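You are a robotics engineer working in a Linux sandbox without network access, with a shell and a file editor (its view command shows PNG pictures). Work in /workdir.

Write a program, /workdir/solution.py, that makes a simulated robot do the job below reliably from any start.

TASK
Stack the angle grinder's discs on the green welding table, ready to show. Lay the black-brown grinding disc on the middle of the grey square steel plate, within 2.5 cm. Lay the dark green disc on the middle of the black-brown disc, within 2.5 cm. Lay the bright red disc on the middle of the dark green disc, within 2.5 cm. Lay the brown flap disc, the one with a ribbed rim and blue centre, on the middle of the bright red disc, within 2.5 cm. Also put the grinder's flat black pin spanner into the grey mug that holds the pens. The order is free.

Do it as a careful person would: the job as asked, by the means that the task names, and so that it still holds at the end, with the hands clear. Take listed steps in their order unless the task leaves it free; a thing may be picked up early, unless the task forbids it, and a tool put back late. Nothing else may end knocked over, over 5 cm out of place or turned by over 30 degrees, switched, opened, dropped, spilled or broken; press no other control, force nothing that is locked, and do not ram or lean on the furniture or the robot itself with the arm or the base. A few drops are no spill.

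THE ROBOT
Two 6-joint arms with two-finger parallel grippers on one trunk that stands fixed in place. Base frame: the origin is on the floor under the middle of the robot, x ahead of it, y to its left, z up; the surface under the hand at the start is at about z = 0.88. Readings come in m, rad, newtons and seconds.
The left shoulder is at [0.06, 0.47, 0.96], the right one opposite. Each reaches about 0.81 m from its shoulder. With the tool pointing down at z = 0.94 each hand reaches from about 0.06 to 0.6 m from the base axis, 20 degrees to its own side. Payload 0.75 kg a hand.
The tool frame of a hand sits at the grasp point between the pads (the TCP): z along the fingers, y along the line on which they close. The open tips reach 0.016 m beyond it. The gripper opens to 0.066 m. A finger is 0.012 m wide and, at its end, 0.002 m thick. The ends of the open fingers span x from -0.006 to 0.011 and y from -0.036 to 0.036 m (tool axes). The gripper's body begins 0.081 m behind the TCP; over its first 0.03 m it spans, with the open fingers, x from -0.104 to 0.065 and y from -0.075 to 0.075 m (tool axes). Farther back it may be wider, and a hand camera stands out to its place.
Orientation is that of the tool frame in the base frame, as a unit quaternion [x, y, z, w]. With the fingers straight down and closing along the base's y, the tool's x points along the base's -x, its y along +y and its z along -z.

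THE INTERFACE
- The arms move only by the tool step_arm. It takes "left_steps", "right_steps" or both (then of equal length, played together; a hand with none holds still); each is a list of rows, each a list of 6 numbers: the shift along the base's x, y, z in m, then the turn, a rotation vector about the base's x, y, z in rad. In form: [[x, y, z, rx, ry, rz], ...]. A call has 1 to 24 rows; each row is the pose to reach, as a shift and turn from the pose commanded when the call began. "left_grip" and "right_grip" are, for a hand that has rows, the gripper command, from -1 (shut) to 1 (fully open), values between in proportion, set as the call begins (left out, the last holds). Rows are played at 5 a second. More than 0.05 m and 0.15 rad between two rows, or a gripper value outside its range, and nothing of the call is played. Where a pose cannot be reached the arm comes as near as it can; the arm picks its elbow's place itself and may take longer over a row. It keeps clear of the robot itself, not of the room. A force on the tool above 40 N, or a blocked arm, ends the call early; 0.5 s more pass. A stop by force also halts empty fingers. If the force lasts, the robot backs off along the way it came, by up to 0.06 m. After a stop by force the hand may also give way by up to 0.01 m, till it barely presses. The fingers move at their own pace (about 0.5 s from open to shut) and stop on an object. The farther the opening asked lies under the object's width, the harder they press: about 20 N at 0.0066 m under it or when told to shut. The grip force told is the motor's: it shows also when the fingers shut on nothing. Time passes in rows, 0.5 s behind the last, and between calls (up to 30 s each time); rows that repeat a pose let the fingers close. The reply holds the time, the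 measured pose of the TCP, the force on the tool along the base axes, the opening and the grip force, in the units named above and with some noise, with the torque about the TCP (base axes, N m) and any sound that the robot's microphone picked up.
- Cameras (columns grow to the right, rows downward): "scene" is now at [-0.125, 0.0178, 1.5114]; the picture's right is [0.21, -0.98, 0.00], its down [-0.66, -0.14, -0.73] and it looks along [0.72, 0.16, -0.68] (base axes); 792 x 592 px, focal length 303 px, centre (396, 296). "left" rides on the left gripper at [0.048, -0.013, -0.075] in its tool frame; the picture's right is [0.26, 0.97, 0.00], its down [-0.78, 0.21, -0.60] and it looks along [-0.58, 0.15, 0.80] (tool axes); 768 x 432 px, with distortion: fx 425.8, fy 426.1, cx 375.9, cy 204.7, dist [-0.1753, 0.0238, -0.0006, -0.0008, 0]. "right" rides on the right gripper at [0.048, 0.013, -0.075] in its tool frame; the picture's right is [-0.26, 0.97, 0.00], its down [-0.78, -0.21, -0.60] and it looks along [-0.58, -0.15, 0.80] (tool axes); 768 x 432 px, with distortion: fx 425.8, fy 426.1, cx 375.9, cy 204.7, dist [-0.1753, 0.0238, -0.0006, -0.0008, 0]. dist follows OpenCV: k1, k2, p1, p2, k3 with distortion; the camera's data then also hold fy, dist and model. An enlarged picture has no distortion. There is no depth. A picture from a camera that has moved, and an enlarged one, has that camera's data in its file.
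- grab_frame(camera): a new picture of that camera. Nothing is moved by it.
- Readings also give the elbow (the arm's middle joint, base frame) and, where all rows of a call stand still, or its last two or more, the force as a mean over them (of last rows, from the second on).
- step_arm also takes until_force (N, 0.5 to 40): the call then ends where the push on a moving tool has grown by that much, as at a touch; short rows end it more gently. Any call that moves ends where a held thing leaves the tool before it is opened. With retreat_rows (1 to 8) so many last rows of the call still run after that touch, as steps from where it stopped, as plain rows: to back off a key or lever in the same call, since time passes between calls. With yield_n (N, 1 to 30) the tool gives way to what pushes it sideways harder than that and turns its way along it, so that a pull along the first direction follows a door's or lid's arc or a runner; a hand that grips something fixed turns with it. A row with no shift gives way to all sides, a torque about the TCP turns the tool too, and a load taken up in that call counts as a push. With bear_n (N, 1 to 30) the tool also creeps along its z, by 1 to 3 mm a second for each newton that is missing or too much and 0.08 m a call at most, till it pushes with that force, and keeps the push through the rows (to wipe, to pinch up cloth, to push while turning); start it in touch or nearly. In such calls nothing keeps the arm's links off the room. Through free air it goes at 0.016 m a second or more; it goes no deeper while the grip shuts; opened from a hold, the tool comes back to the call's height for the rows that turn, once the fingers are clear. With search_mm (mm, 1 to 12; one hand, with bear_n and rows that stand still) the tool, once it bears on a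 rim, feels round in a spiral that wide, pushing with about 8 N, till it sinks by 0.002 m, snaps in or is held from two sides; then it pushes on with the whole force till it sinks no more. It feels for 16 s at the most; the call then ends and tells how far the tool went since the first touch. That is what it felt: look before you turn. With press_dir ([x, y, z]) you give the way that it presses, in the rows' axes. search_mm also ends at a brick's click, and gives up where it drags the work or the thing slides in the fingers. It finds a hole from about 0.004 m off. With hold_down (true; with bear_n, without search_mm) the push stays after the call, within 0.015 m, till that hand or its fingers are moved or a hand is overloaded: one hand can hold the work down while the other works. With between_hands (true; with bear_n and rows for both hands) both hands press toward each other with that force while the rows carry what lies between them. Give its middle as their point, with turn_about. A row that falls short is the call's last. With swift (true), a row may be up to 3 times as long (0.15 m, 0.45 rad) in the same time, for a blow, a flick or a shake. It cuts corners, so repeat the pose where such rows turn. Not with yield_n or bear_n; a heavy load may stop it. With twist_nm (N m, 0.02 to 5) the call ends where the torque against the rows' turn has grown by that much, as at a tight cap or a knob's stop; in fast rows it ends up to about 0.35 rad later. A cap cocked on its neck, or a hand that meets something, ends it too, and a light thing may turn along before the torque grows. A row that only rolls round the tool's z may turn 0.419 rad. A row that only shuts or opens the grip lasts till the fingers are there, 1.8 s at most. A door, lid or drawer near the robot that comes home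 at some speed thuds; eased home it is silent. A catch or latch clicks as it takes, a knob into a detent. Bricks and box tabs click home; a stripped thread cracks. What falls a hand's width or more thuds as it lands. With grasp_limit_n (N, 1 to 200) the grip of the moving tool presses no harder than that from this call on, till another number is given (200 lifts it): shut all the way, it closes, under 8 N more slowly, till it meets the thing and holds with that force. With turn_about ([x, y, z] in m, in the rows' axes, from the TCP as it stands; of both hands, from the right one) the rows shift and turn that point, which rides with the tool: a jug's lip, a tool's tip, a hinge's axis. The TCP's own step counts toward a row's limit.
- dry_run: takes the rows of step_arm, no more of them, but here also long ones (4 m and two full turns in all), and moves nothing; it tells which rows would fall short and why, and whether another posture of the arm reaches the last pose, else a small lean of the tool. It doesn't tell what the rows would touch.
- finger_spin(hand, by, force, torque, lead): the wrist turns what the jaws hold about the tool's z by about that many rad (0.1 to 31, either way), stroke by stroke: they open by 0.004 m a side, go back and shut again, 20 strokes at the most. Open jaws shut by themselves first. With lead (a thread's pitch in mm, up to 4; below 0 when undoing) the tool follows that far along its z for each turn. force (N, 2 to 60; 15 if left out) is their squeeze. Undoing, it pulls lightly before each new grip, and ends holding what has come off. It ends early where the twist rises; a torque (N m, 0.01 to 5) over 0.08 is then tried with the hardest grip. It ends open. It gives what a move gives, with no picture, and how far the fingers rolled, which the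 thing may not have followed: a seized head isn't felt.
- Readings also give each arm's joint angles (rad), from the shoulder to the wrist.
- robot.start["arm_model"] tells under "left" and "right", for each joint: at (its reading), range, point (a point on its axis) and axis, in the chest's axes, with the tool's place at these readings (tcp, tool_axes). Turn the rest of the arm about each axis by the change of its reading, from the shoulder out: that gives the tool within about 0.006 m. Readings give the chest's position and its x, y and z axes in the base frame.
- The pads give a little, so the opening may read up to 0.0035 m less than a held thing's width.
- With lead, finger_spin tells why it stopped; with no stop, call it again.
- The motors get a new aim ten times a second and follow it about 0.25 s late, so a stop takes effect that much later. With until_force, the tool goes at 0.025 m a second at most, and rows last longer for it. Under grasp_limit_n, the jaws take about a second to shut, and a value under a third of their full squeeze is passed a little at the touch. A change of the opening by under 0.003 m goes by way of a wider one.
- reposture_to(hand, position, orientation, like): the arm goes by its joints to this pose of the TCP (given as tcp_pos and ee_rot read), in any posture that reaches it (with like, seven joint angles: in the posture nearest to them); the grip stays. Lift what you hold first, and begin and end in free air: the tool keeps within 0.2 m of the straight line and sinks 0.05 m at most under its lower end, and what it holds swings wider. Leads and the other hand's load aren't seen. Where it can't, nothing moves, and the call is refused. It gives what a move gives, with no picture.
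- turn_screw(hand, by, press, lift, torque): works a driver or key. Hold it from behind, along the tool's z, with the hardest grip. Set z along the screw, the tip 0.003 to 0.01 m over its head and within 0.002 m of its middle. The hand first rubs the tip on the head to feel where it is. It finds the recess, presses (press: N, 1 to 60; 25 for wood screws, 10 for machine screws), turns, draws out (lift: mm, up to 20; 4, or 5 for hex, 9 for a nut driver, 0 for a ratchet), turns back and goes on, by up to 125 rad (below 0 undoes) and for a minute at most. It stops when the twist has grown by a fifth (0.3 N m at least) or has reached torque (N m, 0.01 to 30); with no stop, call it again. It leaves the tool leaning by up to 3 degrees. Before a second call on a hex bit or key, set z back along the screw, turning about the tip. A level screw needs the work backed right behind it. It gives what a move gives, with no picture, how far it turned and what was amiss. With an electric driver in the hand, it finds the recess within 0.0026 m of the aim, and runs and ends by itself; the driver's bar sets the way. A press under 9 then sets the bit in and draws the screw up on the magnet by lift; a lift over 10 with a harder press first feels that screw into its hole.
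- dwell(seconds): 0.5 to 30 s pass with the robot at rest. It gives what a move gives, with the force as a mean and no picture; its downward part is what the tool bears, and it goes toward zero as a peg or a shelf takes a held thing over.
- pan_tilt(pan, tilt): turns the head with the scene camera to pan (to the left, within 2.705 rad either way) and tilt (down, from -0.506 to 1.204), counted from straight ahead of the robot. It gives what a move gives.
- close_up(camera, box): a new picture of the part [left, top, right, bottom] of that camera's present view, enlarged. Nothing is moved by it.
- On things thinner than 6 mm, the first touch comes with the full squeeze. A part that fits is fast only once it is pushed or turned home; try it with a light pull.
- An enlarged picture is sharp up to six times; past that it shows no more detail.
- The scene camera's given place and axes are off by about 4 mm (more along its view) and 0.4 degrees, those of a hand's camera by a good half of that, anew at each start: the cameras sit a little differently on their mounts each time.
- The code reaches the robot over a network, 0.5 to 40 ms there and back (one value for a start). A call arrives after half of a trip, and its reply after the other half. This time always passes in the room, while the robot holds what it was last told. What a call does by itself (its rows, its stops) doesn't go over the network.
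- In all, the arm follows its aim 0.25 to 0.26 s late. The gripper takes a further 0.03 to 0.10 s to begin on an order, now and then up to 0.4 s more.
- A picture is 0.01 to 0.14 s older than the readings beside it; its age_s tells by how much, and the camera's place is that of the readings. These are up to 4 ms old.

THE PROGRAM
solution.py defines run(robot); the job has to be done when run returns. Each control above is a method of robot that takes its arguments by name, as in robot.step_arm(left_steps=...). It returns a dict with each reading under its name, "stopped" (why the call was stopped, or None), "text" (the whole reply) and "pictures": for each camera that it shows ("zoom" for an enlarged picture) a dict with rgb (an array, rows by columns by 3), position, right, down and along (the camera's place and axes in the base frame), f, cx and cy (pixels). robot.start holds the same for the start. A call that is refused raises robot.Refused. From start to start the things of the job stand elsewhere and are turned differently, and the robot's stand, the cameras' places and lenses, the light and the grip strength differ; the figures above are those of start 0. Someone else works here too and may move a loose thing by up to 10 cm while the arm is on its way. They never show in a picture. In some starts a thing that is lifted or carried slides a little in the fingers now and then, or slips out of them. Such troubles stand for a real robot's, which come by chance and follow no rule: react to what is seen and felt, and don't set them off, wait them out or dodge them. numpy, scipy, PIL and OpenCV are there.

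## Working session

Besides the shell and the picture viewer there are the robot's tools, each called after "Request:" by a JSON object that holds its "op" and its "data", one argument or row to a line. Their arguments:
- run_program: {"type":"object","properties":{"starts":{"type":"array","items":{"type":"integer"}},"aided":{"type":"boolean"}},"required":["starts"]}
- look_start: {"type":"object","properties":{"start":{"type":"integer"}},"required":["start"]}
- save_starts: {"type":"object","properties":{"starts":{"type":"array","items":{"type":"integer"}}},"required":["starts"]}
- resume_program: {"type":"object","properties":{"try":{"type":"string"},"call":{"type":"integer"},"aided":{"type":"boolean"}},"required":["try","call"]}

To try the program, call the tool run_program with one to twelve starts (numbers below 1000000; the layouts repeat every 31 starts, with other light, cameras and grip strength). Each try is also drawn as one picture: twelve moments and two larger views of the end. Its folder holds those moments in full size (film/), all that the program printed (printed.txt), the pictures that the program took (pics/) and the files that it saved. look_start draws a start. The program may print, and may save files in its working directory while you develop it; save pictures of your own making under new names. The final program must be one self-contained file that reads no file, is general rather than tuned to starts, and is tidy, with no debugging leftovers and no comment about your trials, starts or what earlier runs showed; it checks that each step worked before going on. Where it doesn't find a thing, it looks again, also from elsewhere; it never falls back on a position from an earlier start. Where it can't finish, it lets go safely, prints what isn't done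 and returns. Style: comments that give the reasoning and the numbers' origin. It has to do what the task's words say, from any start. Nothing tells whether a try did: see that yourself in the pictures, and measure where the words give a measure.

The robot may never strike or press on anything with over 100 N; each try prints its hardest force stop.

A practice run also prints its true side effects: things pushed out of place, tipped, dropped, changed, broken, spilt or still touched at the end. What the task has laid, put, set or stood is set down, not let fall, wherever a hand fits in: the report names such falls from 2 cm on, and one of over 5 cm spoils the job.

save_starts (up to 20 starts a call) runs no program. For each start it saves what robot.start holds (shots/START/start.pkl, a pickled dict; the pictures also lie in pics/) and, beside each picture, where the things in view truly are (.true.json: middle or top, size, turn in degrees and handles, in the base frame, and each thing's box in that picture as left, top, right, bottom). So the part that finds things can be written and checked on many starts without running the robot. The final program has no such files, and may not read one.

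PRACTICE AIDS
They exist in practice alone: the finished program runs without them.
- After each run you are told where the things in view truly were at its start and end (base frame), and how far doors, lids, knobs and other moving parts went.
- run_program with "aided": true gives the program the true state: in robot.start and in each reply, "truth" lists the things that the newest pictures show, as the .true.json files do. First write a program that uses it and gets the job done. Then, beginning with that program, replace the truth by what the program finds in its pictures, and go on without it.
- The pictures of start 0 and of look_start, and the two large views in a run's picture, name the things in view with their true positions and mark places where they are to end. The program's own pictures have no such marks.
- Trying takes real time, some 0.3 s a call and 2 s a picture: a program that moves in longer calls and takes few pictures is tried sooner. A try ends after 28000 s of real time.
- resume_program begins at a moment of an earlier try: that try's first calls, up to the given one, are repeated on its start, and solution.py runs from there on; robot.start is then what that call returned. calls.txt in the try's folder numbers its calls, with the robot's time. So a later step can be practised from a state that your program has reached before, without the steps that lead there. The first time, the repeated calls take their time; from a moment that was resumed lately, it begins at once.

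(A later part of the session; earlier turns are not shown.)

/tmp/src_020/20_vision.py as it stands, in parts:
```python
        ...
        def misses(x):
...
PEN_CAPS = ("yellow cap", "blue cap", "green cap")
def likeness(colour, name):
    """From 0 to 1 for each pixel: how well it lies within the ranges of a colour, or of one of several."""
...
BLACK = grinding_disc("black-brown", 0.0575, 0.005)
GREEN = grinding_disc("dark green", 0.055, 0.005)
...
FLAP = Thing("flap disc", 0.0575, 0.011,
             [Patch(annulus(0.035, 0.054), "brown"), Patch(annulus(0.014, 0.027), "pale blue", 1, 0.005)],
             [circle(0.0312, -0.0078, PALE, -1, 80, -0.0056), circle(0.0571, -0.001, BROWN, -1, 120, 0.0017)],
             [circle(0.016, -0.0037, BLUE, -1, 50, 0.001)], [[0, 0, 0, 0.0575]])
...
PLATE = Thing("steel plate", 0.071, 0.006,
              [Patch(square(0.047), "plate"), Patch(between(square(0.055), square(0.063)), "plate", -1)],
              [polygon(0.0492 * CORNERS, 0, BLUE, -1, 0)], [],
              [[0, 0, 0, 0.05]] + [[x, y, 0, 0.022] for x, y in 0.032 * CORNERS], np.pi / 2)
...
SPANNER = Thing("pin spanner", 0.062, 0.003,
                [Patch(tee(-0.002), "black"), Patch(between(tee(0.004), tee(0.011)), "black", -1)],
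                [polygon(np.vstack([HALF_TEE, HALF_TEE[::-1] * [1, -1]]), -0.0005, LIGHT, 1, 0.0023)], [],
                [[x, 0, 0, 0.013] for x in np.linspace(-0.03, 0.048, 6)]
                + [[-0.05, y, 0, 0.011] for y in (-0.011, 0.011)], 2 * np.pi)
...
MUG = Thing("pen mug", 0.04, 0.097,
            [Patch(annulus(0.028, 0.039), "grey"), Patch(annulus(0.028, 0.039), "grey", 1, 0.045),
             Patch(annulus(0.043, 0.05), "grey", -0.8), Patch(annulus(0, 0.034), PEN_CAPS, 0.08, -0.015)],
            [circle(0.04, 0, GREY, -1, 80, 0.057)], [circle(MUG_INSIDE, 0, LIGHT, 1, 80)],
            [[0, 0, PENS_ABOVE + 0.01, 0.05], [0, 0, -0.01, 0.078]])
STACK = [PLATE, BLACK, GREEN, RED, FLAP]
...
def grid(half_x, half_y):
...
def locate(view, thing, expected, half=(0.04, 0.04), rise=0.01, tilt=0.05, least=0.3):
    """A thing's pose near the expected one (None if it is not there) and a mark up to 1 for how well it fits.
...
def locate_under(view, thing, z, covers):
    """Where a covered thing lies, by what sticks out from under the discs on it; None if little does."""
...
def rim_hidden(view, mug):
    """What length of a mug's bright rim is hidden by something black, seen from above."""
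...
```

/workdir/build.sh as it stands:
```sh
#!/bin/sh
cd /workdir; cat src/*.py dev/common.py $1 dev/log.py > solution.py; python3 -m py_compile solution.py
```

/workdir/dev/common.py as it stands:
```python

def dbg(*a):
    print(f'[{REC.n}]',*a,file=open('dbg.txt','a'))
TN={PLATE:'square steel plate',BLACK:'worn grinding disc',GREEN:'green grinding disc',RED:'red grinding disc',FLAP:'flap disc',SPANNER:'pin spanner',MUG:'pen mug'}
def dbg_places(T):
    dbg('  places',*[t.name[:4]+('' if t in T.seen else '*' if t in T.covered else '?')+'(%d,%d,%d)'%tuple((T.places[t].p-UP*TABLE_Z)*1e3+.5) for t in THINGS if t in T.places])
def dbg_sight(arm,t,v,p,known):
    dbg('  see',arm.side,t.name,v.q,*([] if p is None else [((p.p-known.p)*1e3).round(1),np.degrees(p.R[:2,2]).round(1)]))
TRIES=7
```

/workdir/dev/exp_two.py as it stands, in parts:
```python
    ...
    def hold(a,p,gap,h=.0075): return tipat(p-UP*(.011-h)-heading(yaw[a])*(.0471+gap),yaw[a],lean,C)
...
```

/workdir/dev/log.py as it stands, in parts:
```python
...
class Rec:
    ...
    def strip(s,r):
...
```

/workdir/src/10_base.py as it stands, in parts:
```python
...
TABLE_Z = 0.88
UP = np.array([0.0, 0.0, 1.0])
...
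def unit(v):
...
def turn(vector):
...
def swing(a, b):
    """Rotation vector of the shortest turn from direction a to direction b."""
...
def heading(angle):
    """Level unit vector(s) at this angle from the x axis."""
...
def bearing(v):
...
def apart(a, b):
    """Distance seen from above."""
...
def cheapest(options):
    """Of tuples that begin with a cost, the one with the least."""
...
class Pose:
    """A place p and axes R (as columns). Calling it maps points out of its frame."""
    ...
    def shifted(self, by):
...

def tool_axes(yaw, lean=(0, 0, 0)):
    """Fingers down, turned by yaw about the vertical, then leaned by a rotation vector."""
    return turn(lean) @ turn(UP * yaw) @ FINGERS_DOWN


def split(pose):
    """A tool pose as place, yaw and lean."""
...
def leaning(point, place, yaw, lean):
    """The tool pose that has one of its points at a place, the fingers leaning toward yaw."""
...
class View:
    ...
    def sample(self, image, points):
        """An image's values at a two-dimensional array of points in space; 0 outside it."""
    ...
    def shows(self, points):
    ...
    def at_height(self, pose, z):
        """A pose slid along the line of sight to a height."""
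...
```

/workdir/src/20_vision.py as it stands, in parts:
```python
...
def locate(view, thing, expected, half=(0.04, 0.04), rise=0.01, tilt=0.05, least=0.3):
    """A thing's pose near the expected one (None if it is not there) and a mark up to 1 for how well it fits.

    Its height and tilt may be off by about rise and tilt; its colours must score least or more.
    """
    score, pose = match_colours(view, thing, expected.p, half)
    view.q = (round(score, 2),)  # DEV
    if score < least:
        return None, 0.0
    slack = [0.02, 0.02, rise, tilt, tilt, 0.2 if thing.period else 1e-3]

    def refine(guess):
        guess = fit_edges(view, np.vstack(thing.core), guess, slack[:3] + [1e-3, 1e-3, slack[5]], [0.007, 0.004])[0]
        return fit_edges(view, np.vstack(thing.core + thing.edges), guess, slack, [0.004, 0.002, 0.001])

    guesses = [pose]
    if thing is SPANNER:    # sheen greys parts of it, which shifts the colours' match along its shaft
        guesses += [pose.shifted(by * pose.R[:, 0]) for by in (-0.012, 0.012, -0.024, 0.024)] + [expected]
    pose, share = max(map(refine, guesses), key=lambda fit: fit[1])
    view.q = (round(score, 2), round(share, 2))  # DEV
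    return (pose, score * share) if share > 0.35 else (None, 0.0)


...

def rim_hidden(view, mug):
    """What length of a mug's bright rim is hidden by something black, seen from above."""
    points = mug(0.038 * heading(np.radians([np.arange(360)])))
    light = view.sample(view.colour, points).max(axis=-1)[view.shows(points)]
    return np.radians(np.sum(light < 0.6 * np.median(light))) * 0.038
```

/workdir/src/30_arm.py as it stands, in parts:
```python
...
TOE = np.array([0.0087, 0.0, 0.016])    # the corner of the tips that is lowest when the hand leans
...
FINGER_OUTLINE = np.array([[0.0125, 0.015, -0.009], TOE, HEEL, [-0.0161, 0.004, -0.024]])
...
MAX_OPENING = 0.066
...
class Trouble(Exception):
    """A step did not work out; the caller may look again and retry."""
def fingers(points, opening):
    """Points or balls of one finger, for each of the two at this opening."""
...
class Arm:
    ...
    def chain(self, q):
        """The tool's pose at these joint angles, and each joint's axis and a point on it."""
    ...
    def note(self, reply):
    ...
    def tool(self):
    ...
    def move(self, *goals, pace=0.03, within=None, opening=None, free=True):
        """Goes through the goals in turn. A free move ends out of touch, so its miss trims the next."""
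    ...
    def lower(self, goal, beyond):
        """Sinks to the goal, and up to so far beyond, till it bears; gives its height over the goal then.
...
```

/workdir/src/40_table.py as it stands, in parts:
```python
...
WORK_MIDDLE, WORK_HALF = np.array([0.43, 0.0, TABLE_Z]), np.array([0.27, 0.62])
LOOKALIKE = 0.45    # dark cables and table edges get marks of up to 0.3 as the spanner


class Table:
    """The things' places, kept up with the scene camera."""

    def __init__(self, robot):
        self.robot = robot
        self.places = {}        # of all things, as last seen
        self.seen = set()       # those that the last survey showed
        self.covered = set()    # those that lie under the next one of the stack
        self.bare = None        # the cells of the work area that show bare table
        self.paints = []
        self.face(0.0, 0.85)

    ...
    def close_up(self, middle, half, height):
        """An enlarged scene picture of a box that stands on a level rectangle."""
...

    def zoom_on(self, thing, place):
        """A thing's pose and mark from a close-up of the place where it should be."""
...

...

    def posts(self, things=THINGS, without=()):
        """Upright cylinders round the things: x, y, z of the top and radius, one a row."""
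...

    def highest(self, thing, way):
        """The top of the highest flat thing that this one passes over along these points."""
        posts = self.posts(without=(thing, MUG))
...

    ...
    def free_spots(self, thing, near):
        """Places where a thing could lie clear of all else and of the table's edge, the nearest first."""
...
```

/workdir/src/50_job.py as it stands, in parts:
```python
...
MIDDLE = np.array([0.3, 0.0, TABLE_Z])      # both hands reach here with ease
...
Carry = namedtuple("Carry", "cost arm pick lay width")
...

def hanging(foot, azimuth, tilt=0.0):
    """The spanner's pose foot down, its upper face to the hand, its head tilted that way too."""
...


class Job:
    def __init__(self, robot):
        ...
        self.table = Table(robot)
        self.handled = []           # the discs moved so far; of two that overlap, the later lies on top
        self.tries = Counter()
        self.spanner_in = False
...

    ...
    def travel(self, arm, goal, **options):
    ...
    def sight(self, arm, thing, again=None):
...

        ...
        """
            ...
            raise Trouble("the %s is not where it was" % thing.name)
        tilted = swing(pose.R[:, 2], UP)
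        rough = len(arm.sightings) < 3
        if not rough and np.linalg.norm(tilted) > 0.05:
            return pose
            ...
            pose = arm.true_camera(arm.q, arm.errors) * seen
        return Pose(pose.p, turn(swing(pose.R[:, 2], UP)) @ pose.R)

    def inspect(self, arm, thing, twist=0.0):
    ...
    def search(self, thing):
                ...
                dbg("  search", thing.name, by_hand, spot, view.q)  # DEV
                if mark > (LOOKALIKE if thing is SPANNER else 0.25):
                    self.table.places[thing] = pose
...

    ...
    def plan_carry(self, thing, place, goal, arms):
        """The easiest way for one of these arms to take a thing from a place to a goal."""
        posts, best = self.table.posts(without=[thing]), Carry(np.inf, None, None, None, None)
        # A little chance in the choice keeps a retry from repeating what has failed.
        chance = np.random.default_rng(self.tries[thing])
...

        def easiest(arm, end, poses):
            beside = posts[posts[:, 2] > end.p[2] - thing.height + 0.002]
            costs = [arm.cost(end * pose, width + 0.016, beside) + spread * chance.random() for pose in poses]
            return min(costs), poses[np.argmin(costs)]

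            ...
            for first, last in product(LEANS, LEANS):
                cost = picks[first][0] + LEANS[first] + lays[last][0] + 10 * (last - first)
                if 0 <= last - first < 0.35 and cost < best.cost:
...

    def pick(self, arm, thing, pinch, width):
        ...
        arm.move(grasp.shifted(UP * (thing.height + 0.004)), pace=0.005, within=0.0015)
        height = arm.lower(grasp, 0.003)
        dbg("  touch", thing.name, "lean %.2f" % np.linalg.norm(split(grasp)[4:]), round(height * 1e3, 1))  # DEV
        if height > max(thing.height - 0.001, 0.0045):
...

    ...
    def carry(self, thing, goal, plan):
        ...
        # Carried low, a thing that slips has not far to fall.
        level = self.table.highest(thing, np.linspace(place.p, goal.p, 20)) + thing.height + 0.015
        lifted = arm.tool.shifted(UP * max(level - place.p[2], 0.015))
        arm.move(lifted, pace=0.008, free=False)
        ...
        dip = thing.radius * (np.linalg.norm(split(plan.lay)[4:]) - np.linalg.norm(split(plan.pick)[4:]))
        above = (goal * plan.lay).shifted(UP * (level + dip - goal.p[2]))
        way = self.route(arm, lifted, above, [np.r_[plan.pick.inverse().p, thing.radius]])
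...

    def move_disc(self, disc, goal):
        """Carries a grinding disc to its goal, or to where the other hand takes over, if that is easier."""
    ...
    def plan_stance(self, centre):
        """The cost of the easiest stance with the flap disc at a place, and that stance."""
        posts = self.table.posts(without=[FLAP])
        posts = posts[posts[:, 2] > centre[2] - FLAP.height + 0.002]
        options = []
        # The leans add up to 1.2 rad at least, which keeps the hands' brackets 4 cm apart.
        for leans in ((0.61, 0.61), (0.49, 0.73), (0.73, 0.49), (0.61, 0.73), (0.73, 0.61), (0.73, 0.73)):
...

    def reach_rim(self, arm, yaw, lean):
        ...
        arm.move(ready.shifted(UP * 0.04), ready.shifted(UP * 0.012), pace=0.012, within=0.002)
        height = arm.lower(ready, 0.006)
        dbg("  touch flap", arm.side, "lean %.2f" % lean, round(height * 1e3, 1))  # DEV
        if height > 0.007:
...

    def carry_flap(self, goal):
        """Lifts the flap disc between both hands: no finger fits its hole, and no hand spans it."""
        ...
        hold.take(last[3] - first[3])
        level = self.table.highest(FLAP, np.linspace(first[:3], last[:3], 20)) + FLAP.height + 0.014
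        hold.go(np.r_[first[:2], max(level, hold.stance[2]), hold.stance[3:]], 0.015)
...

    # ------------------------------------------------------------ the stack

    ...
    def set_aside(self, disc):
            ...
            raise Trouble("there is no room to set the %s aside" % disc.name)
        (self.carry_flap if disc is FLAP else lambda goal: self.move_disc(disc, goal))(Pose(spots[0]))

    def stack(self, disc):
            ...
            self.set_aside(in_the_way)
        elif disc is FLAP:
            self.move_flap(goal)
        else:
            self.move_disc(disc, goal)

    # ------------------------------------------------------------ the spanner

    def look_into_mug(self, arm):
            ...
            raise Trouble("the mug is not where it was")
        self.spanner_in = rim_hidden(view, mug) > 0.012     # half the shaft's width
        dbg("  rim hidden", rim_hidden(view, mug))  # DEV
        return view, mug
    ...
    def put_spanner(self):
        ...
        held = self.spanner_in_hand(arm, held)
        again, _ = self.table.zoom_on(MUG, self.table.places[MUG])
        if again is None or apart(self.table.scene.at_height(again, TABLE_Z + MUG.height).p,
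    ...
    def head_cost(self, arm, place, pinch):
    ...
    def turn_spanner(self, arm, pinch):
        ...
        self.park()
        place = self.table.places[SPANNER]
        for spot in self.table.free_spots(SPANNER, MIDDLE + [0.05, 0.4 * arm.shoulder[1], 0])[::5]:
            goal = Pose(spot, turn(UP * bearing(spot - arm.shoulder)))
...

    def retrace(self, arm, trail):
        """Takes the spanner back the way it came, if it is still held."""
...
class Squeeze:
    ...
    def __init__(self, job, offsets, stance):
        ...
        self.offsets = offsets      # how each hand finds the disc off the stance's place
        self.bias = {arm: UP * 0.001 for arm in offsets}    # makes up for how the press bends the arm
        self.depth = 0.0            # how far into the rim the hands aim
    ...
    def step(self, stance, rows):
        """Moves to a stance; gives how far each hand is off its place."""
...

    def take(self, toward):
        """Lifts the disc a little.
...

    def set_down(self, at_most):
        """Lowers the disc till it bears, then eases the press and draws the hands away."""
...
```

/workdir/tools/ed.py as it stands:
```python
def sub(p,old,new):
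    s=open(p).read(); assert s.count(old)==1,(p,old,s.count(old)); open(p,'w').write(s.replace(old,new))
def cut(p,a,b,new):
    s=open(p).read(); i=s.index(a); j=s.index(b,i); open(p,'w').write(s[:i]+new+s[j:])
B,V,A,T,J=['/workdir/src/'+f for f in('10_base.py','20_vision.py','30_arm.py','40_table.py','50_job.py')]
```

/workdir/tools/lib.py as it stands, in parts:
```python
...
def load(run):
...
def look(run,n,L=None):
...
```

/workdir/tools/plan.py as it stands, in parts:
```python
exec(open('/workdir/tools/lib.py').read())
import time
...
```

```bash
cd /workdir && cat > /tmp/e2.py <<'EOF'
exec(open('/workdir/tools/ed.py').read())
# ---- vision
sub(V,'''    guesses = [pose]
    if thing is SPANNER:    # sheen greys parts of it, which shifts the colours' match along its shaft
        guesses += [pose.shifted(by * pose.R[:, 0]) for by in (-0.012, 0.012, -0.024, 0.024)] + [expected]
''','''    guesses = [Pose(pose.p, turn(tilt_of(expected)) @ pose.R)]
    if thing is SPANNER:    # sheen greys parts of it, which shifts the colours' match along its shaft
        guesses += [pose.shifted(by * pose.R[:, 0]) for by in (-0.012, 0.012, -0.024, 0.024)] + [expected]
    elif tilt > 0.1:        # the fit only finds a tilt from about 0.1 rad off
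        guesses += [Pose(pose.p, turn(size * axis)) for size in (tilt, 2 * tilt) for axis in heading(np.arange(7) * 0.9)]
''')
cut(V,'def rim_hidden','    return np.radians(np.sum(light','''def rim_hidden(view, mug):
    """What length of a mug's bright rim is hidden by something black, seen from above."""
    points = mug(0.038 * heading(np.radians([np.arange(360)])))
    light = view.sample(view.colour, points).max(axis=-1)[view.shows(points)]
''')
sub(B,'''def tool_axes(''','''def tilt_of(pose):
    """The rotation vector by which a pose is off level."""
    return swing(UP, pose.R[:, 2])


def level(pose):
    return Pose(pose.p, turn(-tilt_of(pose)) @ pose.R)


def is_level(pose):
    return np.linalg.norm(tilt_of(pose)) < 0.05     # the cameras find flat things up to 0.03 rad off


def tool_axes(''')
# ---- table
sub(T,'''        self.bare = None  ''','''        self.handled = []       # those moved so far; of two that overlap, the later lies on top
        self.front = None       # x of the table's front edge
        self.bare = None  ''')
cut(T,'    def zoom_on(','    def posts(','''    def zoom_on(self, thing, place, tilt):
        """A thing's pose from a close-up of the place where it should be, or None."""
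        view = self.close_up(place.p - UP * thing.height, np.array([0.1, 0.1]), thing.height + 0.03)
        return locate(view, thing, place, tilt=tilt, least=0.2)[0]

    def plausible(self, thing, pose, mark):
        """Dark cables get marks of up to 0.3 as the spanner, and the shadow under the table's edge more."""
        return mark > (0.45 if thing is SPANNER else 0.12) and pose.p[0] > self.front + 0.005

    def survey(self, things):
        """Looks for these things in each half of the work area."""
        half = WORK_HALF * [1, 0.55]
        cells = grid(*WORK_HALF) + WORK_MIDDLE
        middles = [WORK_MIDDLE + [0, side * (WORK_HALF - half)[1], 0] for side in (-1, 1)]
        views = [self.close_up(middle + [0.02, 0, 0], half, 0.02) for middle in middles]
        self.bare = np.any([likeness(view.sample(view.colour, cells), "table") > 0.3 for view in views], axis=0)
        self.front = cells[np.argmax(self.bare.mean(axis=1) > 0.3), 0, 0]
        found, marks = {}, Counter()
        for (middle, view), thing in product(zip(middles, views), things):
            pose, mark = locate(view, thing, Pose(middle + UP * thing.height), half, 0.01, 0.01)
            if mark > marks[thing] and self.plausible(thing, pose, mark):
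                found[thing], marks[thing] = level(pose), mark
        dbg("survey", round(self.front, 3), {t.name[:5]: round(m, 2) for t, m in marks.items()})  # DEV
        self.update(found)

    def update(self, found):
        """Takes in what was found, and works out where the things are that the stack hides."""
        known = dict(self.places)
        self.seen, covered = set(found), set()
        for thing, pose in found.items():
            # One camera tells a thing's direction far better than its distance, so it is put at
            # the height of the table, or of the pile that it hides.
            pile = []
            for under in STACK[:STACK.index(thing)][::-1] if thing in STACK else []:
                if under in found or under not in known:
                    break
                pile.append(under)
            pose = self.scene.at_height(pose, top_of([thing] + pile))
            off = apart(pose.p, known[pile[0]].p) if pile else np.inf
            if pile and pile[0] not in self.covered and off > 0.09:
                pose, pile = self.scene.at_height(pose, top_of([thing])), []
            if thing in self.handled and thing in STACK and off > 0.04:
                pose = self.resting(thing, pose)
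            self.places[thing] = pose
            if pile:
                self.look_under(thing, pile)
                covered.update(pile)
        self.covered = covered
        dbg_places(self)  # DEV

    def resting(self, disc, place):
        """The pose of a disc that may have come to lean on something, with its lower edge on the table."""
        pose = self.zoom_on(disc, place, 0.14)
        dbg("   resting", disc.name, pose and (pose.p, np.degrees(tilt_of(pose))))  # DEV
        if pose is None or is_level(pose):
            return place
        return self.scene.at_height(pose, top_of([disc]) + disc.radius * np.hypot(*pose.R[:2, 2]))

    def look_under(self, top, pile):
        """Finds each layer by what sticks out. If nothing does, it can't be far from the layer on it."""
        covers = [(top, self.places[top])]
        view = self.close_up(np.r_[self.places[top].p[:2], TABLE_Z], np.array([0.15, 0.15]), 0.02)
        for i, thing in enumerate(pile):
            beneath = np.r_[covers[-1][1].p[:2], top_of(pile[i:])]
            pose = locate_under(view, thing, beneath[2], covers)
            dbg("   under", thing.name, view.q, pose and pose.p)  # DEV
            if pose is None:
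                pose = self.places[thing]
                pose = pose if apart(pose.p, beneath) < 0.02 else Pose(beneath, pose.R)
            self.places[thing] = pose
            covers.append((thing, pose))

''')
sub(T,'''LOOKALIKE = 0.45    # dark cables and table edges get marks of up to 0.3 as the spanner
''','''

def top_of(pile):
    return TABLE_Z + sum(thing.height for thing in pile)
''')
# ---- job
sub(J,'''        self.handled = []           # the discs moved so far; of two that overlap, the later lies on top
''','')
s=open(J).read().replace('self.handled','self.table.handled'); open(J,'w').write(s)
sub(J,'''        tilted = swing(pose.R[:, 2], UP)
        rough = len(arm.sightings) < 3
        if not rough and np.linalg.norm(tilted) > 0.05:''','''        rough = len(arm.sightings) < 3
        if not rough and not is_level(pose):''')
sub(J,'return Pose(pose.p, turn(swing(pose.R[:, 2], UP)) @ pose.R)','return level(pose)')
sub(J,'if mark > (LOOKALIKE if thing is SPANNER else 0.25):','if self.table.plausible(thing, pose, mark):')
sub(J,'''        posts, best = self.table.posts(without=[thing]), Carry(np.inf, None, None, None, None)
''','''        best = Carry(np.inf, None, None, None, None)
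''')
sub(J,'''            beside = posts[posts[:, 2] > end.p[2] - thing.height + 0.002]
''','''            beside = self.table.beside(thing, end.p)
''')
sub(J,'lays[last][0] + 10 * (last - first)','lays[last][0] + (6 + 30 * (last - first)) * (last - first)')
sub(T,'''    def highest(self''','''    def beside(self, thing, place):
        """The posts that stand in the way of fingers at a thing's underside, leaving out what it lies on."""
        posts = self.posts(without=[thing])
        gaps = np.linalg.norm(posts[:, :2] - place[:2], axis=1) - posts[:, 3] - thing.posts[0][3]
        return posts[(posts[:, 2] > place[2] - thing.height + 0.002) & ((gaps > -0.01) | (posts[:, 2] > top_of(STACK)))]

    def highest(self''')
sub(J,'''        height = arm.lower(grasp, 0.003)
''','''        # Off the table nothing may be there to stop the fingers, so they don't feel for it.
        height = arm.lower(grasp, 0.003 if on_table(thing, closer.p) else -0.001)
''')
sub(T,'''

class Table:''','''

def on_table(thing, place):
    return place[2] < top_of([thing]) + 0.004


class Table:''')
sub(J,'''        level = self.table.highest(thing, np.linspace(place.p, goal.p, 20)) + thing.height + 0.015
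        lifted = arm.tool.shifted(UP * max(level - place.p[2], 0.015))''','''        clear = self.table.highest(thing, np.linspace(place.p, goal.p, 20)) + thing.height + 0.015
        lifted = arm.tool.shifted(UP * max(clear - place.p[2], 0.015))''')
sub(J,'UP * (level + dip','UP * (clear + dip')
sub(J,'''        posts = self.table.posts(without=[FLAP])
        posts = posts[posts[:, 2] > centre[2] - FLAP.height + 0.002]
        options = []
''','''        posts, options = self.table.beside(FLAP, centre), []
''')
sub(J,'''        height = arm.lower(ready, 0.006)
''','''        height = arm.lower(ready, 0.006) if on_table(FLAP, place.p) else 0.001
''')
cut(J,'        level = self.table.highest(FLAP','    # ------------------------------------------------------------ the stack','''        clear = self.table.highest(FLAP, np.linspace(first[:3], last[:3], 20)) + FLAP.height + 0.012
        hold.go(np.r_[first[:2], max(clear, hold.stance[2]), hold.stance[3:]], 0.012)
        hold.go(np.r_[last[:2], clear, last[3:]], 0.04)
        hold.go(np.r_[last[:2], last[2] + 0.004, last[3:]], 0.005)
        self.put_back = None
        hold.set_down(goal.p[2] - TABLE_Z + 0.005)

    def plan_push(self, spot, floor):
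        """The cost, arm, opening and first pose of the easiest push of the flap disc to a spot.

        Open fingers keep it on course, but both touch it only if the hand leans along the way.
        """
        place = self.table.places[FLAP]
        shift, posts = (spot - place.p) * [1, 1, 0], self.table.posts(without=[FLAP])
        posts, options = posts[posts[:, 2] > floor + 0.002], []
        for arm, lean in product(self.arms, (0.15, 0.35, 0.55)):
            for yaw, opening in ((bearing(shift), MAX_OPENING), (bearing(-shift), MAX_OPENING),
                                 (bearing(place.p - arm.shoulder), 0.0)):
                pose = pusher(place, unit(shift), leaning(TOE, place.p, yaw, lean).R, opening, floor)
                cost = max(arm.cost(pose.shifted(by), opening, posts) for by in (-0.01 * unit(shift), shift))
                options.append((cost + 40 * np.linalg.norm(shift) * (opening == 0), arm, opening, pose))
        return cheapest(options)

    def push_flap(self, spot, floor):
        """Slides the flap disc to a spot, the finger tips at the height of the floor that it lies on."""
        cost, arm, opening, pose = self.plan_push(spot, floor)
        dbg(" push", arm.side, "cost %.1f" % cost, opening, spot, split(pose))  # DEV
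        if cost == np.inf:
            raise Trouble("no hand gets behind the flap disc")
        place = self.table.places[FLAP]
        shift, found = (spot - place.p) * [1, 1, 0], self.inspect(arm, FLAP)
        pose = pose.shifted((found.p - place.p) * [1, 1, 0])
        ready = pose.shifted(-0.01 * unit(shift))
        self.travel(arm, ready.shifted(UP * 0.055), opening=opening, within=0.003)
        arm.move(ready.shifted(UP * 0.006), pace=0.01, within=0.002)
        if arm.lower(ready, -0.002) > 0.004:
            raise Trouble("a finger came down on something beside the flap disc")
        arm.move(pose.shifted(shift), pace=0.008, free=False)
        arm.move(arm.tool.shifted(-0.012 * unit(shift)), pace=0.005, free=False)

    def better_spot(self, cost_here):
        """Where to push the flap disc so that both hands reach it more easily, or None."""
        centre, room = self.table.places[FLAP].p, self.table.room(FLAP)
        best = (cost_here - 1.0, None)
        for spot in self.table.free_spots(FLAP, (centre + MIDDLE) / 2)[:120]:
            way = room(np.linspace(centre, spot, 20))
            # Where it starts close to something, it must not come closer.
            if apart(spot, centre) < 0.01 or np.any(way < np.minimum(np.maximum.accumulate(way) - 0.004, FLAP.radius)):
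                continue
            cost = 0.3 * self.plan_push(spot, TABLE_Z)[0] + 4 * apart(spot, centre)
            if cost < best[0]:
                best = cheapest([best, (cost + self.plan_stance(spot)[0], spot)])
        return best[1]

    def move_flap(self, goal):
        """Takes the next step toward the flap disc lying at a goal. One that leans is first pushed down."""
        place = self.table.places[FLAP]
        if is_level(place) and not on_table(FLAP, place.p):
            if apart(place.p, goal.p) < FLAP.radius + 0.01:
                return self.push_flap(goal.p, goal.p[2] - FLAP.height)
            return self.carry_flap(goal)
        cost = self.plan_stance(place.p)[0] if is_level(place) else np.inf
        spot = self.better_spot(cost) if cost > 3 else None
        if spot is None:
            return self.carry_flap(goal)
        self.push_flap(spot, TABLE_Z)

''')
sub(J,'''def hanging(foot''','''def pusher(place, way, axes, opening, floor):
    """The tool pose with these axes whose fingers stand on a floor and just touch the flap disc from behind."""
    points = np.vstack([np.linspace(a, b, 20) for corners in fingers(FINGER_OUTLINE, opening)
                        for a, b in zip(corners, corners[1:])]) @ axes.T
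    z = floor - points[:, 2].min()
    low = points[points[:, 2] + z < place(-FLAP.radius * way @ place.R)[2]]
    across = np.cross(UP, way)
    aside = np.mean(low @ across)
    back = np.max(low @ way + np.sqrt(np.maximum(FLAP.radius ** 2 - (low @ across - aside) ** 2, 0)))
    return Pose(np.r_[(place.p - back * way - aside * across)[:2], z], axes)


def hanging(foot''')
sub(J,'''        (self.carry_flap if disc is FLAP else lambda goal: self.move_disc(disc, goal))(Pose(spots[0]))
''','''        self.bring(disc, Pose(spots[0]))

    def bring(self, disc, goal):
        if disc is FLAP:
            self.move_flap(goal)
        else:
            self.move_disc(disc, goal)
''')
sub(J,'''        elif disc is FLAP:
            self.move_flap(goal)
        else:
            self.move_disc(disc, goal)

    # ---''','''        else:
            self.bring(disc, goal)

    # ---''')
sub(J,'again, _ = self.table.zoom_on(MUG, self.table.places[MUG])','again = self.table.zoom_on(MUG, self.table.places[MUG], 0.001)')
cut(J,'''        place = self.table.places[SPANNER]
        for spot''','    def retrace','''        place, options = self.table.places[SPANNER], [(np.inf, None, Carry(np.inf, None, None, None, None))]
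        for spot in self.table.free_spots(SPANNER, MIDDLE + [0.05, 0.4 * arm.shoulder[1], 0])[:100:5]:
            goal = Pose(spot, turn(UP * bearing(spot - arm.shoulder)))
            plan = self.plan_carry(SPANNER, place, goal, self.arms)
            options.append((3 * self.head_cost(arm, goal, pinch) + plan.cost, goal, plan))
        self.carry(SPANNER, *cheapest(options)[1:])

''')
cut(J,'    def take(self, toward):','    def set_down','''    def steady(self, misses):
        """Shifts the aims so that the disc keeps level and on course."""
        common = np.mean(list(misses.values()), axis=0)
        for arm, miss in misses.items():
            self.bias[arm] = self.bias[arm] - 0.6 * np.r_[common[:2], miss[2]]

    def close_in(self, stance):
        """Seats all four fingers on the rim. They touch it 6 mm up its 11, so none may hover."""
        self.depth = -0.001
        for _ in range(10):
            off = {arm: miss[2] for arm, miss in self.step(stance, 3).items() if abs(miss[2]) > 0.0013}
            if not off and self.depth > 0:
                if abs(self.seat) > 0.003:
                    raise Trouble("the flap disc is not between the hands")
                return
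            self.depth = -0.001 if off else 0.0045
            for arm, height in off.items():
                self.bias[arm] = self.bias[arm] - UP * (0.8 * height + 0.0005)
        raise Trouble("the fingers do not get down beside the flap disc")

    def take(self, toward):
        """Lifts the disc a little.

        The fingers slide on some stretches of its uneven rim, about 5 degrees long. So the hold is
        tried with a light press first, and moved on round the rim if the disc stays behind.
        """
        first = self.stance
        for turned, press in ((0, self.LIGHT), (7, self.LIGHT), (-4, self.LIGHT), (3, 0.0045), (9, self.FIRM)):
            down = first + [0, 0, 0, np.copysign(1, toward) * np.radians(turned), 0, 0]
            up = down + [0, 0, 0.012, 0, 0, 0]
            if turned:
                self.depth = -0.007
                for stance in (self.stance, up, down):
                    self.step(stance, 3)
            self.close_in(down)
            seated, bias = self.seat, dict(self.bias)
            self.depth = seated + min(press, self.press(up))
            self.step(down, 2)
            for stage in np.linspace(down, up, 4)[1:]:
                self.steady(self.step(stage, 2))
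            self.depth = seated + self.press(up)
            self.step(up, 2)
            if self.seat - seated < 0.0015:
                return
            self.bias = bias
        raise Trouble("the fingers slide off the flap disc")

    def go(self, stance, stride):
        """Carries the disc in strides; after each it is checked for, and the press restored."""
        change = stance - self.stance
        count = int(max(np.linalg.norm(change[:3]) / stride, abs(change[3:]).max() / 0.12)) + 1
        for stage in np.linspace(self.stance, stance, count + 1)[1:]:
            seated = self.seat
            self.depth = seated + self.press(stage)
            self.steady(self.step(stage, 2 + int(stride / 0.012)))
            if self.seat - seated > 0.0025 or self.seat > 0.005:
                raise Trouble("the flap disc has slipped from the hands")

''')
sub(J,'self.bias = {arm: UP * 0.001 for arm in offsets}    #','self.bias = {arm: np.zeros(3) for arm in offsets}   #')
EOF
python3 /tmp/e2.py && cat > /tmp/t1.py <<'EOF'
exec(open('/workdir/tools/lib.py').read())
import time
run='020_start12'; L=load(run)
v=look(run,189,L); t=time.time()
p,m=locate(v,FLAP,Pose([.392,.145,.891]),tilt=.14,least=.2); print(v.q,p.p,np.degrees(tilt_of(p)),time.time()-t)
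e=v.at_height(p,.891+.0575*np.hypot(*p.R[:2,2])); print(e.p)
h=look(run,191,L); p,m=locate(h,FLAP,e,least=.15); print(h.q,p and (p.p,np.degrees(tilt_of(p))))
# flat things with the multi-start
for run,n in (('020_start11',5),('020_start11',6),('020_start1',5),('020_start1',6),('020_start12',5),('020_start12',6)):
    v=look(run,n)
    for d in STACK[1:]:
        p,m=locate(v,d,Pose([.43,-.28 if n==5 else .28,.885]),(.27,.34),tilt=.14)
        if p: print(run,d.name,v.q,np.degrees(tilt_of(p)).round(1))
# rim hidden
for run in ('020_start1','020_start9','020_start11','020_start12'):
    L=load(run)
    for line in open(f'/workdir/runs/{run}/dbg.txt'):
        if 'places' in line: mp=eval(line.split('pen ')[1].lstrip('?'))
        if 'rim hidden' in line:
            n=int(line[1:line.index(']')]); v=look(run,n,L); mug,_=locate(v,MUG,Pose(np.array(mp)/1e3+UP*.88),tilt=.001,least=.1)
            pts=mug(0.038*heading(np.radians([np.arange(360)]))); c=v.sample(v.colour,pts); sh=v.shows(pts); light=c.max(-1)
            med=np.median(light[sh]); cap=likeness(c,PEN_CAPS)>.3
            print(run,n,'med %.2f'%med,[int(np.sum(sh&(light<k*med))) for k in (.6,.5,.4)],[int(np.sum(sh&~cap&(light<k*med))) for k in (.6,.5,.4)],''.join(' ' if not s else str(min(9,int(l/med*7))) for l,s in zip(light[0,::4],sh[0,::4])))
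EOF
python3 /tmp/t1.py
```

```text
(0.94, 0.8) [0.3843 0.1422 0.9017] [-6.9503 -9.5977  0.    ] 0.5599586963653564
[0.3834 0.1419 0.9028]
(0.24, 0.68) (array([0.3834, 0.1425, 0.902 ]), array([-7.1283, -9.1901,  0.    ]))
020_start11 dark green disc (0.78, 1.0) [ 0.1  0.4 -0. ]
020_start11 red disc (0.78, 1.0) [-0.2 -0.4  0. ]
020_start11 flap disc (0.86, 0.99) [-0.1 -0.1  0. ]
020_start11 black-brown disc (0.77, 1.0) [-0.3  0.2  0. ]
020_start11 flap disc (1.0, 0.98) [-0.2 -0.6  0. ]
020_start1 dark green disc (0.8, 0.94) [ 0.1  0.4 -0. ]
020_start1 red disc (0.75, 1.0) [ 0.  -0.4  0. ]
020_start1 black-brown disc (0.78, 1.0) [ 0.1 -0.1  0. ]
020_start1 dark green disc (0.79, 0.93) [ 0.3  0.2 -0. ]
020_start1 flap disc (1.0, 0.99) [ 0.2 -0.7  0. ]
020_start12 dark green disc (0.79, 1.0) [ 0.4  0.5 -0. ]
020_start12 red disc (0.76, 1.0) [ 0.3 -0.4  0. ]
020_start12 black-brown disc (0.77, 1.0) [ 0.2  0.1 -0. ]
020_start12 dark green disc (0.79, 1.0) [ 0.4  0.4 -0. ]
020_start12 flap disc (1.0, 1.0) [ 0.4 -0.5  0. ]
020_start1 149 med 1.08 [7, 0, 0] [7, 0, 0] 777667777778765555444544444444377765455554555566566677776677677777777777766667999998887777
020_start1 184 med 0.93 [48, 48, 47] [48, 48, 47] 988999988889888655555555555555588875555566559222211112222946666667778888776679999999898888
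020_start1 190 med 0.95 [48, 48, 46] [48, 48, 46] 888878888888887665555555555555478885455555569222221222222947666677778888776678999999888888
020_start1 199 med 0.93 [49, 48, 45] [49, 48, 45] 888889888889987665555555555544588886556555559222222212222946666667778888776679999999998888
020_start1 214 med 0.93 [48, 47, 47] [48, 47, 47] 888877888898877665555555555544488875555555559222221212222947666767778788776668999999998888
020_start1 223 med 0.93 [49, 47, 46] [49, 47, 46] 888877878888887765555555555555588875555665559222222122222956566677777887776678999999988888
020_start1 245 med 0.92 [48, 48, 47] [48, 48, 47] 888878888889987665655555555544488875545555559212221222222947666777778887766668999999998888
020_start1 254 med 0.95 [49, 49, 46] [49, 49, 46] 898788888899987765555555555455688885565555559122211112222957566667777787766678999999998888
020_start9 176 med 1.13 [18, 0, 0] [18, 0, 0] 777777777788776555554444444434467775554555555666556666667777777777677777665668999988877787
020_start9 212 med 1.02 [61, 47, 45] [61, 47, 45] 889988888999988665555555554433588884445555559111222222223955666677777777766678999999998788
020_start9 220 med 1.03 [58, 45, 43] [58, 45, 43] 889899998889887765555555555433488885445555559211111111124956665677777887766678999998888788
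020_start9 228 med 1.01 [49, 45, 43] [49, 45, 43] 989988888899988756555555555444478885445555559211111211224945666767777887766679999999888888
020_start9 236 med 0.99 [47, 45, 44] [47, 45, 44] 989989999999988766555555555444488885455565569212111222223956666767777887766679999999988889
020_start9 248 med 0.99 [47, 45, 44] [47, 45, 44] 889998888899987665555455554444488885445555579211121211224956666677778877766679999999989888
020_start9 256 med 1.01 [45, 44, 41] [45, 44, 41] 788888888888887655555554444444478876545555569211111111224956666777778887766679999998888787
020_start9 268 med 1.01 [47, 45, 44] [47, 45, 44] 888888878898887655555555444444478886445555559211111111224945666777778887776679999999888888
020_start11 169 med 1.13 [6, 0, 0] [6, 0, 0] 777766677677776544455444444444557776555566666666766777767777777777677776666567889887777777
020_start11 176 med 1.14 [18, 0, 0] [18, 0, 0] 777777766777776554444434444444467776555555666666667777766766777777777766655567899988777777
020_start11 183 med 1.14 [15, 0, 0] [15, 0, 0] 777777777777766554444444444444457777555555666666666666677677777777777776666667898988777777
020_start11 190 med 1.13 [14, 0, 0] [14, 0, 0] 777777777777776554444434444444557776555555666666766666777777777777777766665567898988777767
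020_start11 197 med 1.14 [17, 0, 0] [17, 0, 0] 777677777778776554444444444434457776555566665666666677776777777776777666665557999888877777
020_start11 204 med 1.14 [9, 0, 0] [9, 0, 0] 777777777777776544444444434444457776555666666666766777776776777777767777665557899887777766
020_start11 211 med 1.14 [21, 0, 0] [21, 0, 0] 777777776777776554444344444334457776555556666666766667766777777777767776665557898988777776
020_start12 227 med 1.09 [3, 0, 0] [3, 0, 0] 888889899999997766555445444444377874444555555555665556666677677777777777766668999999888878
020_start12 264 med 0.99 [49, 48, 45] [49, 48, 45] 899888999999998776655555555444488894545544592111111222223956666667777778776678999999999898
```

```bash
cd /workdir && cat > /tmp/e3.py <<'EOF'
exec(open('/workdir/tools/ed.py').read())
sub(V,'''    return np.radians(np.sum(light < 0.6 * np.median(light))) * 0.038''','''    # In shade the rim has over half of its usual brightness, the spanner under a third.
    return np.radians(np.sum(light < 0.43 * np.median(light))) * 0.038''')
sub(J,'rim_hidden(view, mug) > 0.012     # half the shaft\'s width','rim_hidden(view, mug) > 0.008     # a third of the shaft\'s width')
EOF
python3 /tmp/e3.py; cat > dev/exp_lean.py <<'EOF'
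_init=Job.__init__
def init(self,robot):
    _init(self,robot); T=self.table
    for t,p in zip(STACK,((474,82,6),(471,83,11),(471,83,16),(470,80,22))): T.places[t]=Pose(np.array(p)/1e3+UP*.88)
    T.covered={PLATE,BLACK,GREEN}; T.handled=STACK[1:]; self.tries[SPANNER]=99
Job.__init__=init
EOF
./build.sh dev/exp_lean.py; sed -n 178,190p runs/020_start12/calls.txt | cut -c1-100
```

```text
178 269.0 s step_arm
179 270.8 s step_arm
180 272.5 s step_arm
181 273.6 s step_arm
182 274.9 s step_arm
183 276.4 s step_arm
184 278.0 s step_arm
185 282.3 s step_arm
186 286.4 s step_arm
187 286.4 s close_up
188 289.0 s close_up
189 291.7 s close_up
190 296.7 s step_arm
```

Request:
{"op": "resume_program", "data": {
  "try": "020_start12",
  "call": 186
}}

```text
start 12: the program ran to its end; ended at 286 s after 0 calls; force stops 0; side effects: flap disc was let fall 2 cm into its place; picture: runs/021_start12/film.png
truly, at the start (base frame, m): worn grinding disc middle [0.345, 0.315, 0.882], turned -90.0 degrees; square steel plate middle [0.479, 0.076, 0.883], turned 175.0 degrees; green grinding disc middle [0.352, 0.024, 0.882], turned 178.0 degrees; red grinding disc middle [0.434, -0.334, 0.883], turned -63.0 degrees; flap disc middle [0.342, 0.173, 0.885], turned -2.0 degrees; pin spanner middle [0.431, -0.08, 0.881], turned -90.0 degrees; pen mug middle [0.615, -0.193, 0.931], turned -90.0 degrees; blue paint pen middle [0.594, -0.155, 0.955], turned -85.0 degrees; green paint pen middle [0.607, -0.159, 0.95], turned -85.0 degrees; yellow paint pen middle [0.619, -0.192, 0.95], turned -85.0 degrees
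truly, at the end (base frame, m): worn grinding disc middle [0.477, 0.076, 0.888], turned -122.0 degrees; square steel plate middle [0.479, 0.076, 0.883], turned 175.0 degrees; green grinding disc middle [0.476, 0.076, 0.893], turned 177.0 degrees; red grinding disc middle [0.475, 0.073, 0.899], turned -35.0 degrees; flap disc middle [0.39, 0.136, 0.897], turned 0.0 degrees; pin spanner middle [0.431, -0.08, 0.881], turned -90.0 degrees; pen mug middle [0.615, -0.193, 0.931], turned -90.0 degrees
truly, parts that move: gun trigger slides from 0 (shut) to 5 (open) mm: -0 at the start, -0 to -0 on the way, -0 at the end; earth clamp lever turns from 0 (shut) to 22 (open) degrees: -0 at the start, -0 to -0 on the way, -0 at the end
CRASH Traceback (most recent call last):
  File "solution.py", line 1669, in run
    try: _run(REC)
         ~~~~^^^^^
  File "solution.py", line 1607, in run
    job = Job(robot)
  File "solution.py", line 1628, in init
    _init(self,robot); T=self.table
    ~~~~~^^^^^^^^^^^^
  File "solution.py", line 965, in __init__
    self.arms = [Arm(robot, "left"), Arm(robot, "right")]
                 ~~~^^^^^^^^^^^^^^^
  File "solution.py", line 539, in __init__
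    self.told_mount = self.home.inverse() * View(start["pictures"][side]).pose
                                                 ~~~~~~~~~~~~~~~~~^^^^^^
KeyError: 'left'
```

```bash
cd /workdir && cat > dev/resume.py <<'EOF'
def resumed(run,call,setup):
    _init=Job.__init__
    def init(self,robot):
        L=pickle.load(open(f'/workdir/runs/{run}/log.pkl','rb')); robot.start=L[0][2]
        for p in robot.start['pictures'].values(): p['rgb']=np.zeros((4,4,3))
        robot.log[0]=('start',{},robot.strip(robot.start))
        _init(self,robot)
        for a in self.arms:
            for name,k,r in L[1:]:
                if name=='step_arm' and a.side+'_steps' in k and k['n']<=call:
                    s=np.array(k[a.side+'_steps'][-1]); a.command=Pose(a.command.p+s[:3],turn(s[3:])@a.command.R); a.note(r); a.aim=a.q
                    if r['stopped']: a.command=a.chain(a.q)[0]
        setup(self)
    Job.__init__=init
EOF
cat > dev/exp_lean.py <<'EOF'
def setup(self):
    T=self.table
    for t,p in zip(STACK,((474,82,6),(471,83,11),(471,83,16),(470,80,22))): T.places[t]=Pose(np.array(p)/1e3+UP*.88)
    T.covered={PLATE,BLACK,GREEN}; T.handled=STACK[1:]; self.tries[SPANNER]=99
resumed('020_start12',186,setup)
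EOF
./build.sh "dev/resume.py dev/exp_lean.py"
```

```text
(no output)
```

Request:
{"op": "resume_program", "data": {
  "try": "020_start12",
  "call": 186
}}

```text
start 12: the program ran to its end; ended at 467 s after 97 calls; force stops 0; side effects: flap disc was let fall 2 cm into its place; picture: runs/022_start12/film.png
truly, at the start (base frame, m): worn grinding disc middle [0.345, 0.315, 0.882], turned -90.0 degrees; square steel plate middle [0.479, 0.076, 0.883], turned 175.0 degrees; green grinding disc middle [0.352, 0.024, 0.882], turned 178.0 degrees; red grinding disc middle [0.434, -0.334, 0.883], turned -63.0 degrees; flap disc middle [0.342, 0.173, 0.885], turned -2.0 degrees; pin spanner middle [0.431, -0.08, 0.881], turned -90.0 degrees; pen mug middle [0.615, -0.193, 0.931], turned -90.0 degrees; blue paint pen middle [0.594, -0.155, 0.955], turned -85.0 degrees; green paint pen middle [0.607, -0.159, 0.95], turned -85.0 degrees; yellow paint pen middle [0.619, -0.192, 0.95], turned -85.0 degrees
truly, at the end (base frame, m): worn grinding disc middle [0.477, 0.076, 0.888], turned -122.0 degrees; square steel plate middle [0.479, 0.076, 0.883], turned 175.0 degrees; green grinding disc middle [0.476, 0.076, 0.893], turned 177.0 degrees; red grinding disc middle [0.475, 0.073, 0.899], turned -35.0 degrees; flap disc middle [0.364, 0.12, 0.885], turned 1.0 degrees; pin spanner middle [0.431, -0.08, 0.881], turned -90.0 degrees; pen mug middle [0.615, -0.193, 0.931], turned -90.0 degrees
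truly, parts that move: gun trigger slides from 0 (shut) to 5 (open) mm: -0 at the start, -0 to -0 on the way, -0 at the end; earth clamp lever turns from 0 (shut) to 22 (open) degrees: -0 at the start, -0 to -0 on the way, -0 at the end; wire speed dial turns from 0 (shut) to 270 (open) degrees: 135 at the start, 135 to 135 on the way, 135 at the end
Not done: the flap disc is not in its place in the stack.
Not done: the pin spanner was not seen in the mug.
```

```bash
cd /workdir && grep -v -E "under|mount" runs/022_start12/dbg.txt | cut -c1-160 | head -90
```

```text
[4] survey 0.27 {'red d': 0.55, 'pin s': 0.98, 'pen m': 0.45, 'flap ': 0.56}
[6]    resting flap disc (array([0.3854, 0.1424, 0.9004]), array([-7.0683, -9.4847,  0.    ]))
[6]   places stee*(474,82,6) blac*(471,83,11) dark*(471,83,16) red (470,80,22) flap(383,142,23) pin (425,-72,3) pen (608,-167,97)
[8]   see left flap disc (0.12,)
[8] TROUBLE the flap disc is not where it was
[11] survey 0.27 {'red d': 0.57, 'pin s': 0.98, 'pen m': 0.46, 'flap ': 0.55}
[13]    resting flap disc (array([0.3853, 0.1424, 0.9005]), array([-7.0487, -9.5128,  0.    ]))
[13]   places stee*(474,82,6) blac*(471,83,11) dark*(471,83,16) red (470,80,22) flap(383,142,23) pin (425,-72,3) pen (609,-167,97)
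[15]   see left flap disc (0.14,)
[15] TROUBLE the flap disc is not where it was
[18] survey 0.27 {'red d': 0.56, 'pin s': 0.98, 'pen m': 0.47, 'flap ': 0.57}
[20]    resting flap disc (array([0.3854, 0.1424, 0.9004]), array([-6.9643, -9.4541,  0.    ]))
[20]   places stee*(474,82,6) blac*(471,83,11) dark*(471,83,16) red (470,80,22) flap(383,142,23) pin (425,-72,3) pen (608,-167,97)
[22]   see left flap disc (0.12,)
[22] TROUBLE the flap disc is not where it was
[25] survey 0.27 {'red d': 0.56, 'pin s': 0.98, 'pen m': 0.46, 'flap ': 0.55}
[27]    resting flap disc (array([0.3855, 0.1425, 0.9003]), array([-6.9993, -9.3935,  0.    ]))
[27]   places stee*(474,82,6) blac*(471,83,11) dark*(471,83,16) red (470,80,22) flap(384,142,23) pin (425,-72,3) pen (608,-167,97)
[29]   see right red disc (0.8, 0.65) [ 5.  -6.1  6.7] [ 1.9 -3.3]
[31]   see right flap disc (0.62, 0.73) [ 1.3  0.8 -0.3] [-8.6  7.3]
[33]   see right red disc (0.82, 0.72) [-0.5 -1.1  0.2] [ 0.2 -0.2]
[36] survey 0.27 {'red d': 0.56, 'pin s': 0.98, 'pen m': 0.46, 'flap ': 0.56}
[38]    resting flap disc (array([0.3848, 0.1422, 0.9012]), array([-6.9053, -9.2463,  0.    ]))
[38]   places stee*(474,82,6) blac*(471,83,11) dark*(471,83,16) red (470,80,22) flap(384,142,23) pin (425,-72,3) pen (608,-167,97)
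[38] STEP flap disc 1
[38]  push left cost 2.0 0.0 [0.34  0.12  0.891] [ 0.451   0.1727  0.8971 -0.792  -0.1068 -0.1054  0.    ]
[40]   see left flap disc (0.47, 0.9) [ 7.3 -5.3  0.3] [-10.9   6.8]
[43]    lower 1.0 1.1 [-13.3   7.7   0.7]
[44]    lower -1.0 -0.5 [-9.3  7.1  1.4]
[53] survey 0.27 {'red d': 0.58, 'pin s': 0.98, 'pen m': 0.47, 'flap ': 0.99}
[55]    resting flap disc (array([0.3604, 0.126 , 0.8886]), array([ 0.3902,  0.5426, -0.    ]))
[55]   places stee*(474,82,6) blac*(471,83,11) dark*(471,83,16) red (470,80,22) flap(359,126,11) pin (425,-72,3) pen (608,-167,97)
[55] STEP flap disc 2
[55]  flap 0.9 [ 0.3586  0.126   0.891  -1.7453  0.61    0.61  ] 1.9 [ 0.4702  0.0797  0.913  -1.8326  0.73    0.73  ]
[57]   see left flap disc (0.1,)
[57] TROUBLE the flap disc is not where it was
[60] survey 0.27 {'red d': 0.58, 'pin s': 0.96, 'pen m': 0.46, 'flap ': 0.99}
[62]    resting flap disc (array([0.3601, 0.126 , 0.8889]), array([ 0.3647,  0.5847, -0.    ]))
[62]   places stee*(474,82,6) blac*(471,83,11) dark*(471,83,16) red (470,80,22) flap(359,126,11) pin (425,-72,3) pen (608,-167,97)
[62] STEP flap disc 3
[62]  flap 0.9 [ 0.3586  0.1259  0.891  -1.7453  0.61    0.61  ] 1.9 [ 0.4702  0.0797  0.913  -1.8326  0.73    0.73  ]
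[64]   see left flap disc (0.11,)
[64] TROUBLE the flap disc is not where it was
[67] survey 0.27 {'red d': 0.57, 'pin s': 0.93, 'pen m': 0.46, 'flap ': 0.99}
[69]    resting flap disc (array([0.36  , 0.1259, 0.8891]), array([ 0.3695,  0.5807, -0.    ]))
[69]   places stee*(474,82,6) blac*(471,83,11) dark*(471,83,16) red (470,80,22) flap(359,126,11) pin (425,-72,3) pen (609,-167,97)
[69] STEP flap disc 4
[69]  flap 0.9 [ 0.3586  0.1259  0.891  -1.7453  0.61    0.61  ] 1.9 [ 0.4702  0.0796  0.913  -1.8326  0.73    0.73  ]
[71]   see left flap disc (0.11,)
[71] TROUBLE the flap disc is not where it was
[74] survey 0.27 {'red d': 0.58, 'pin s': 0.94, 'pen m': 0.46, 'flap ': 0.99}
[76]    resting flap disc (array([0.36  , 0.126 , 0.8892]), array([ 0.3731,  0.64  , -0.    ]))
[76]   places stee*(474,82,6) blac*(471,83,11) dark*(471,83,16) red (470,80,22) flap(359,126,11) pin (425,-72,3) pen (608,-167,97)
[76] STEP flap disc 5
[76]  flap 0.9 [ 0.3586  0.1259  0.891  -1.7453  0.61    0.61  ] 1.9 [ 0.4702  0.0796  0.913  -1.8326  0.73    0.73  ]
[78]   see left flap disc (0.1,)
[78] TROUBLE the flap disc is not where it was
[81] survey 0.27 {'red d': 0.57, 'pin s': 0.98, 'pen m': 0.46, 'flap ': 0.99}
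[83]    resting flap disc (array([0.3599, 0.1259, 0.8893]), array([ 0.3783,  0.6135, -0.    ]))
[83]   places stee*(474,82,6) blac*(471,83,11) dark*(471,83,16) red (470,80,22) flap(359,126,11) pin (425,-72,3) pen (609,-167,97)
[83] STEP flap disc 6
[83]  flap 0.9 [ 0.3586  0.1259  0.891  -1.7453  0.61    0.61  ] 1.9 [ 0.4703  0.0796  0.913  -1.8326  0.73    0.73  ]
[85]   see left flap disc (0.11,)
[85] TROUBLE the flap disc is not where it was
[88] survey 0.27 {'red d': 0.58, 'pin s': 0.98, 'pen m': 0.46, 'flap ': 0.99}
[90]    resting flap disc (array([0.3599, 0.1259, 0.8892]), array([ 0.4833,  0.6155, -0.    ]))
[90]   places stee*(474,82,6) blac*(471,83,11) dark*(471,83,16) red (470,80,22) flap(359,126,11) pin (425,-72,3) pen (608,-167,97)
[90] STEP flap disc 7
[90]  flap 0.9 [ 0.3586  0.1259  0.891  -1.7453  0.61    0.61  ] 1.9 [ 0.4702  0.0796  0.913  -1.8326  0.73    0.73  ]
[92]   see left flap disc (0.11,)
[92] TROUBLE the flap disc is not where it was
[95] survey 0.27 {'red d': 0.58, 'pin s': 0.98, 'pen m': 0.46, 'flap ': 0.99}
[97]    resting flap disc (array([0.3599, 0.1259, 0.8893]), array([ 0.3566,  0.6392, -0.    ]))
[97]   places stee*(474,82,6) blac*(471,83,11) dark*(471,83,16) red (470,80,22) flap(359,126,11) pin (425,-72,3) pen (608,-167,97)
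```

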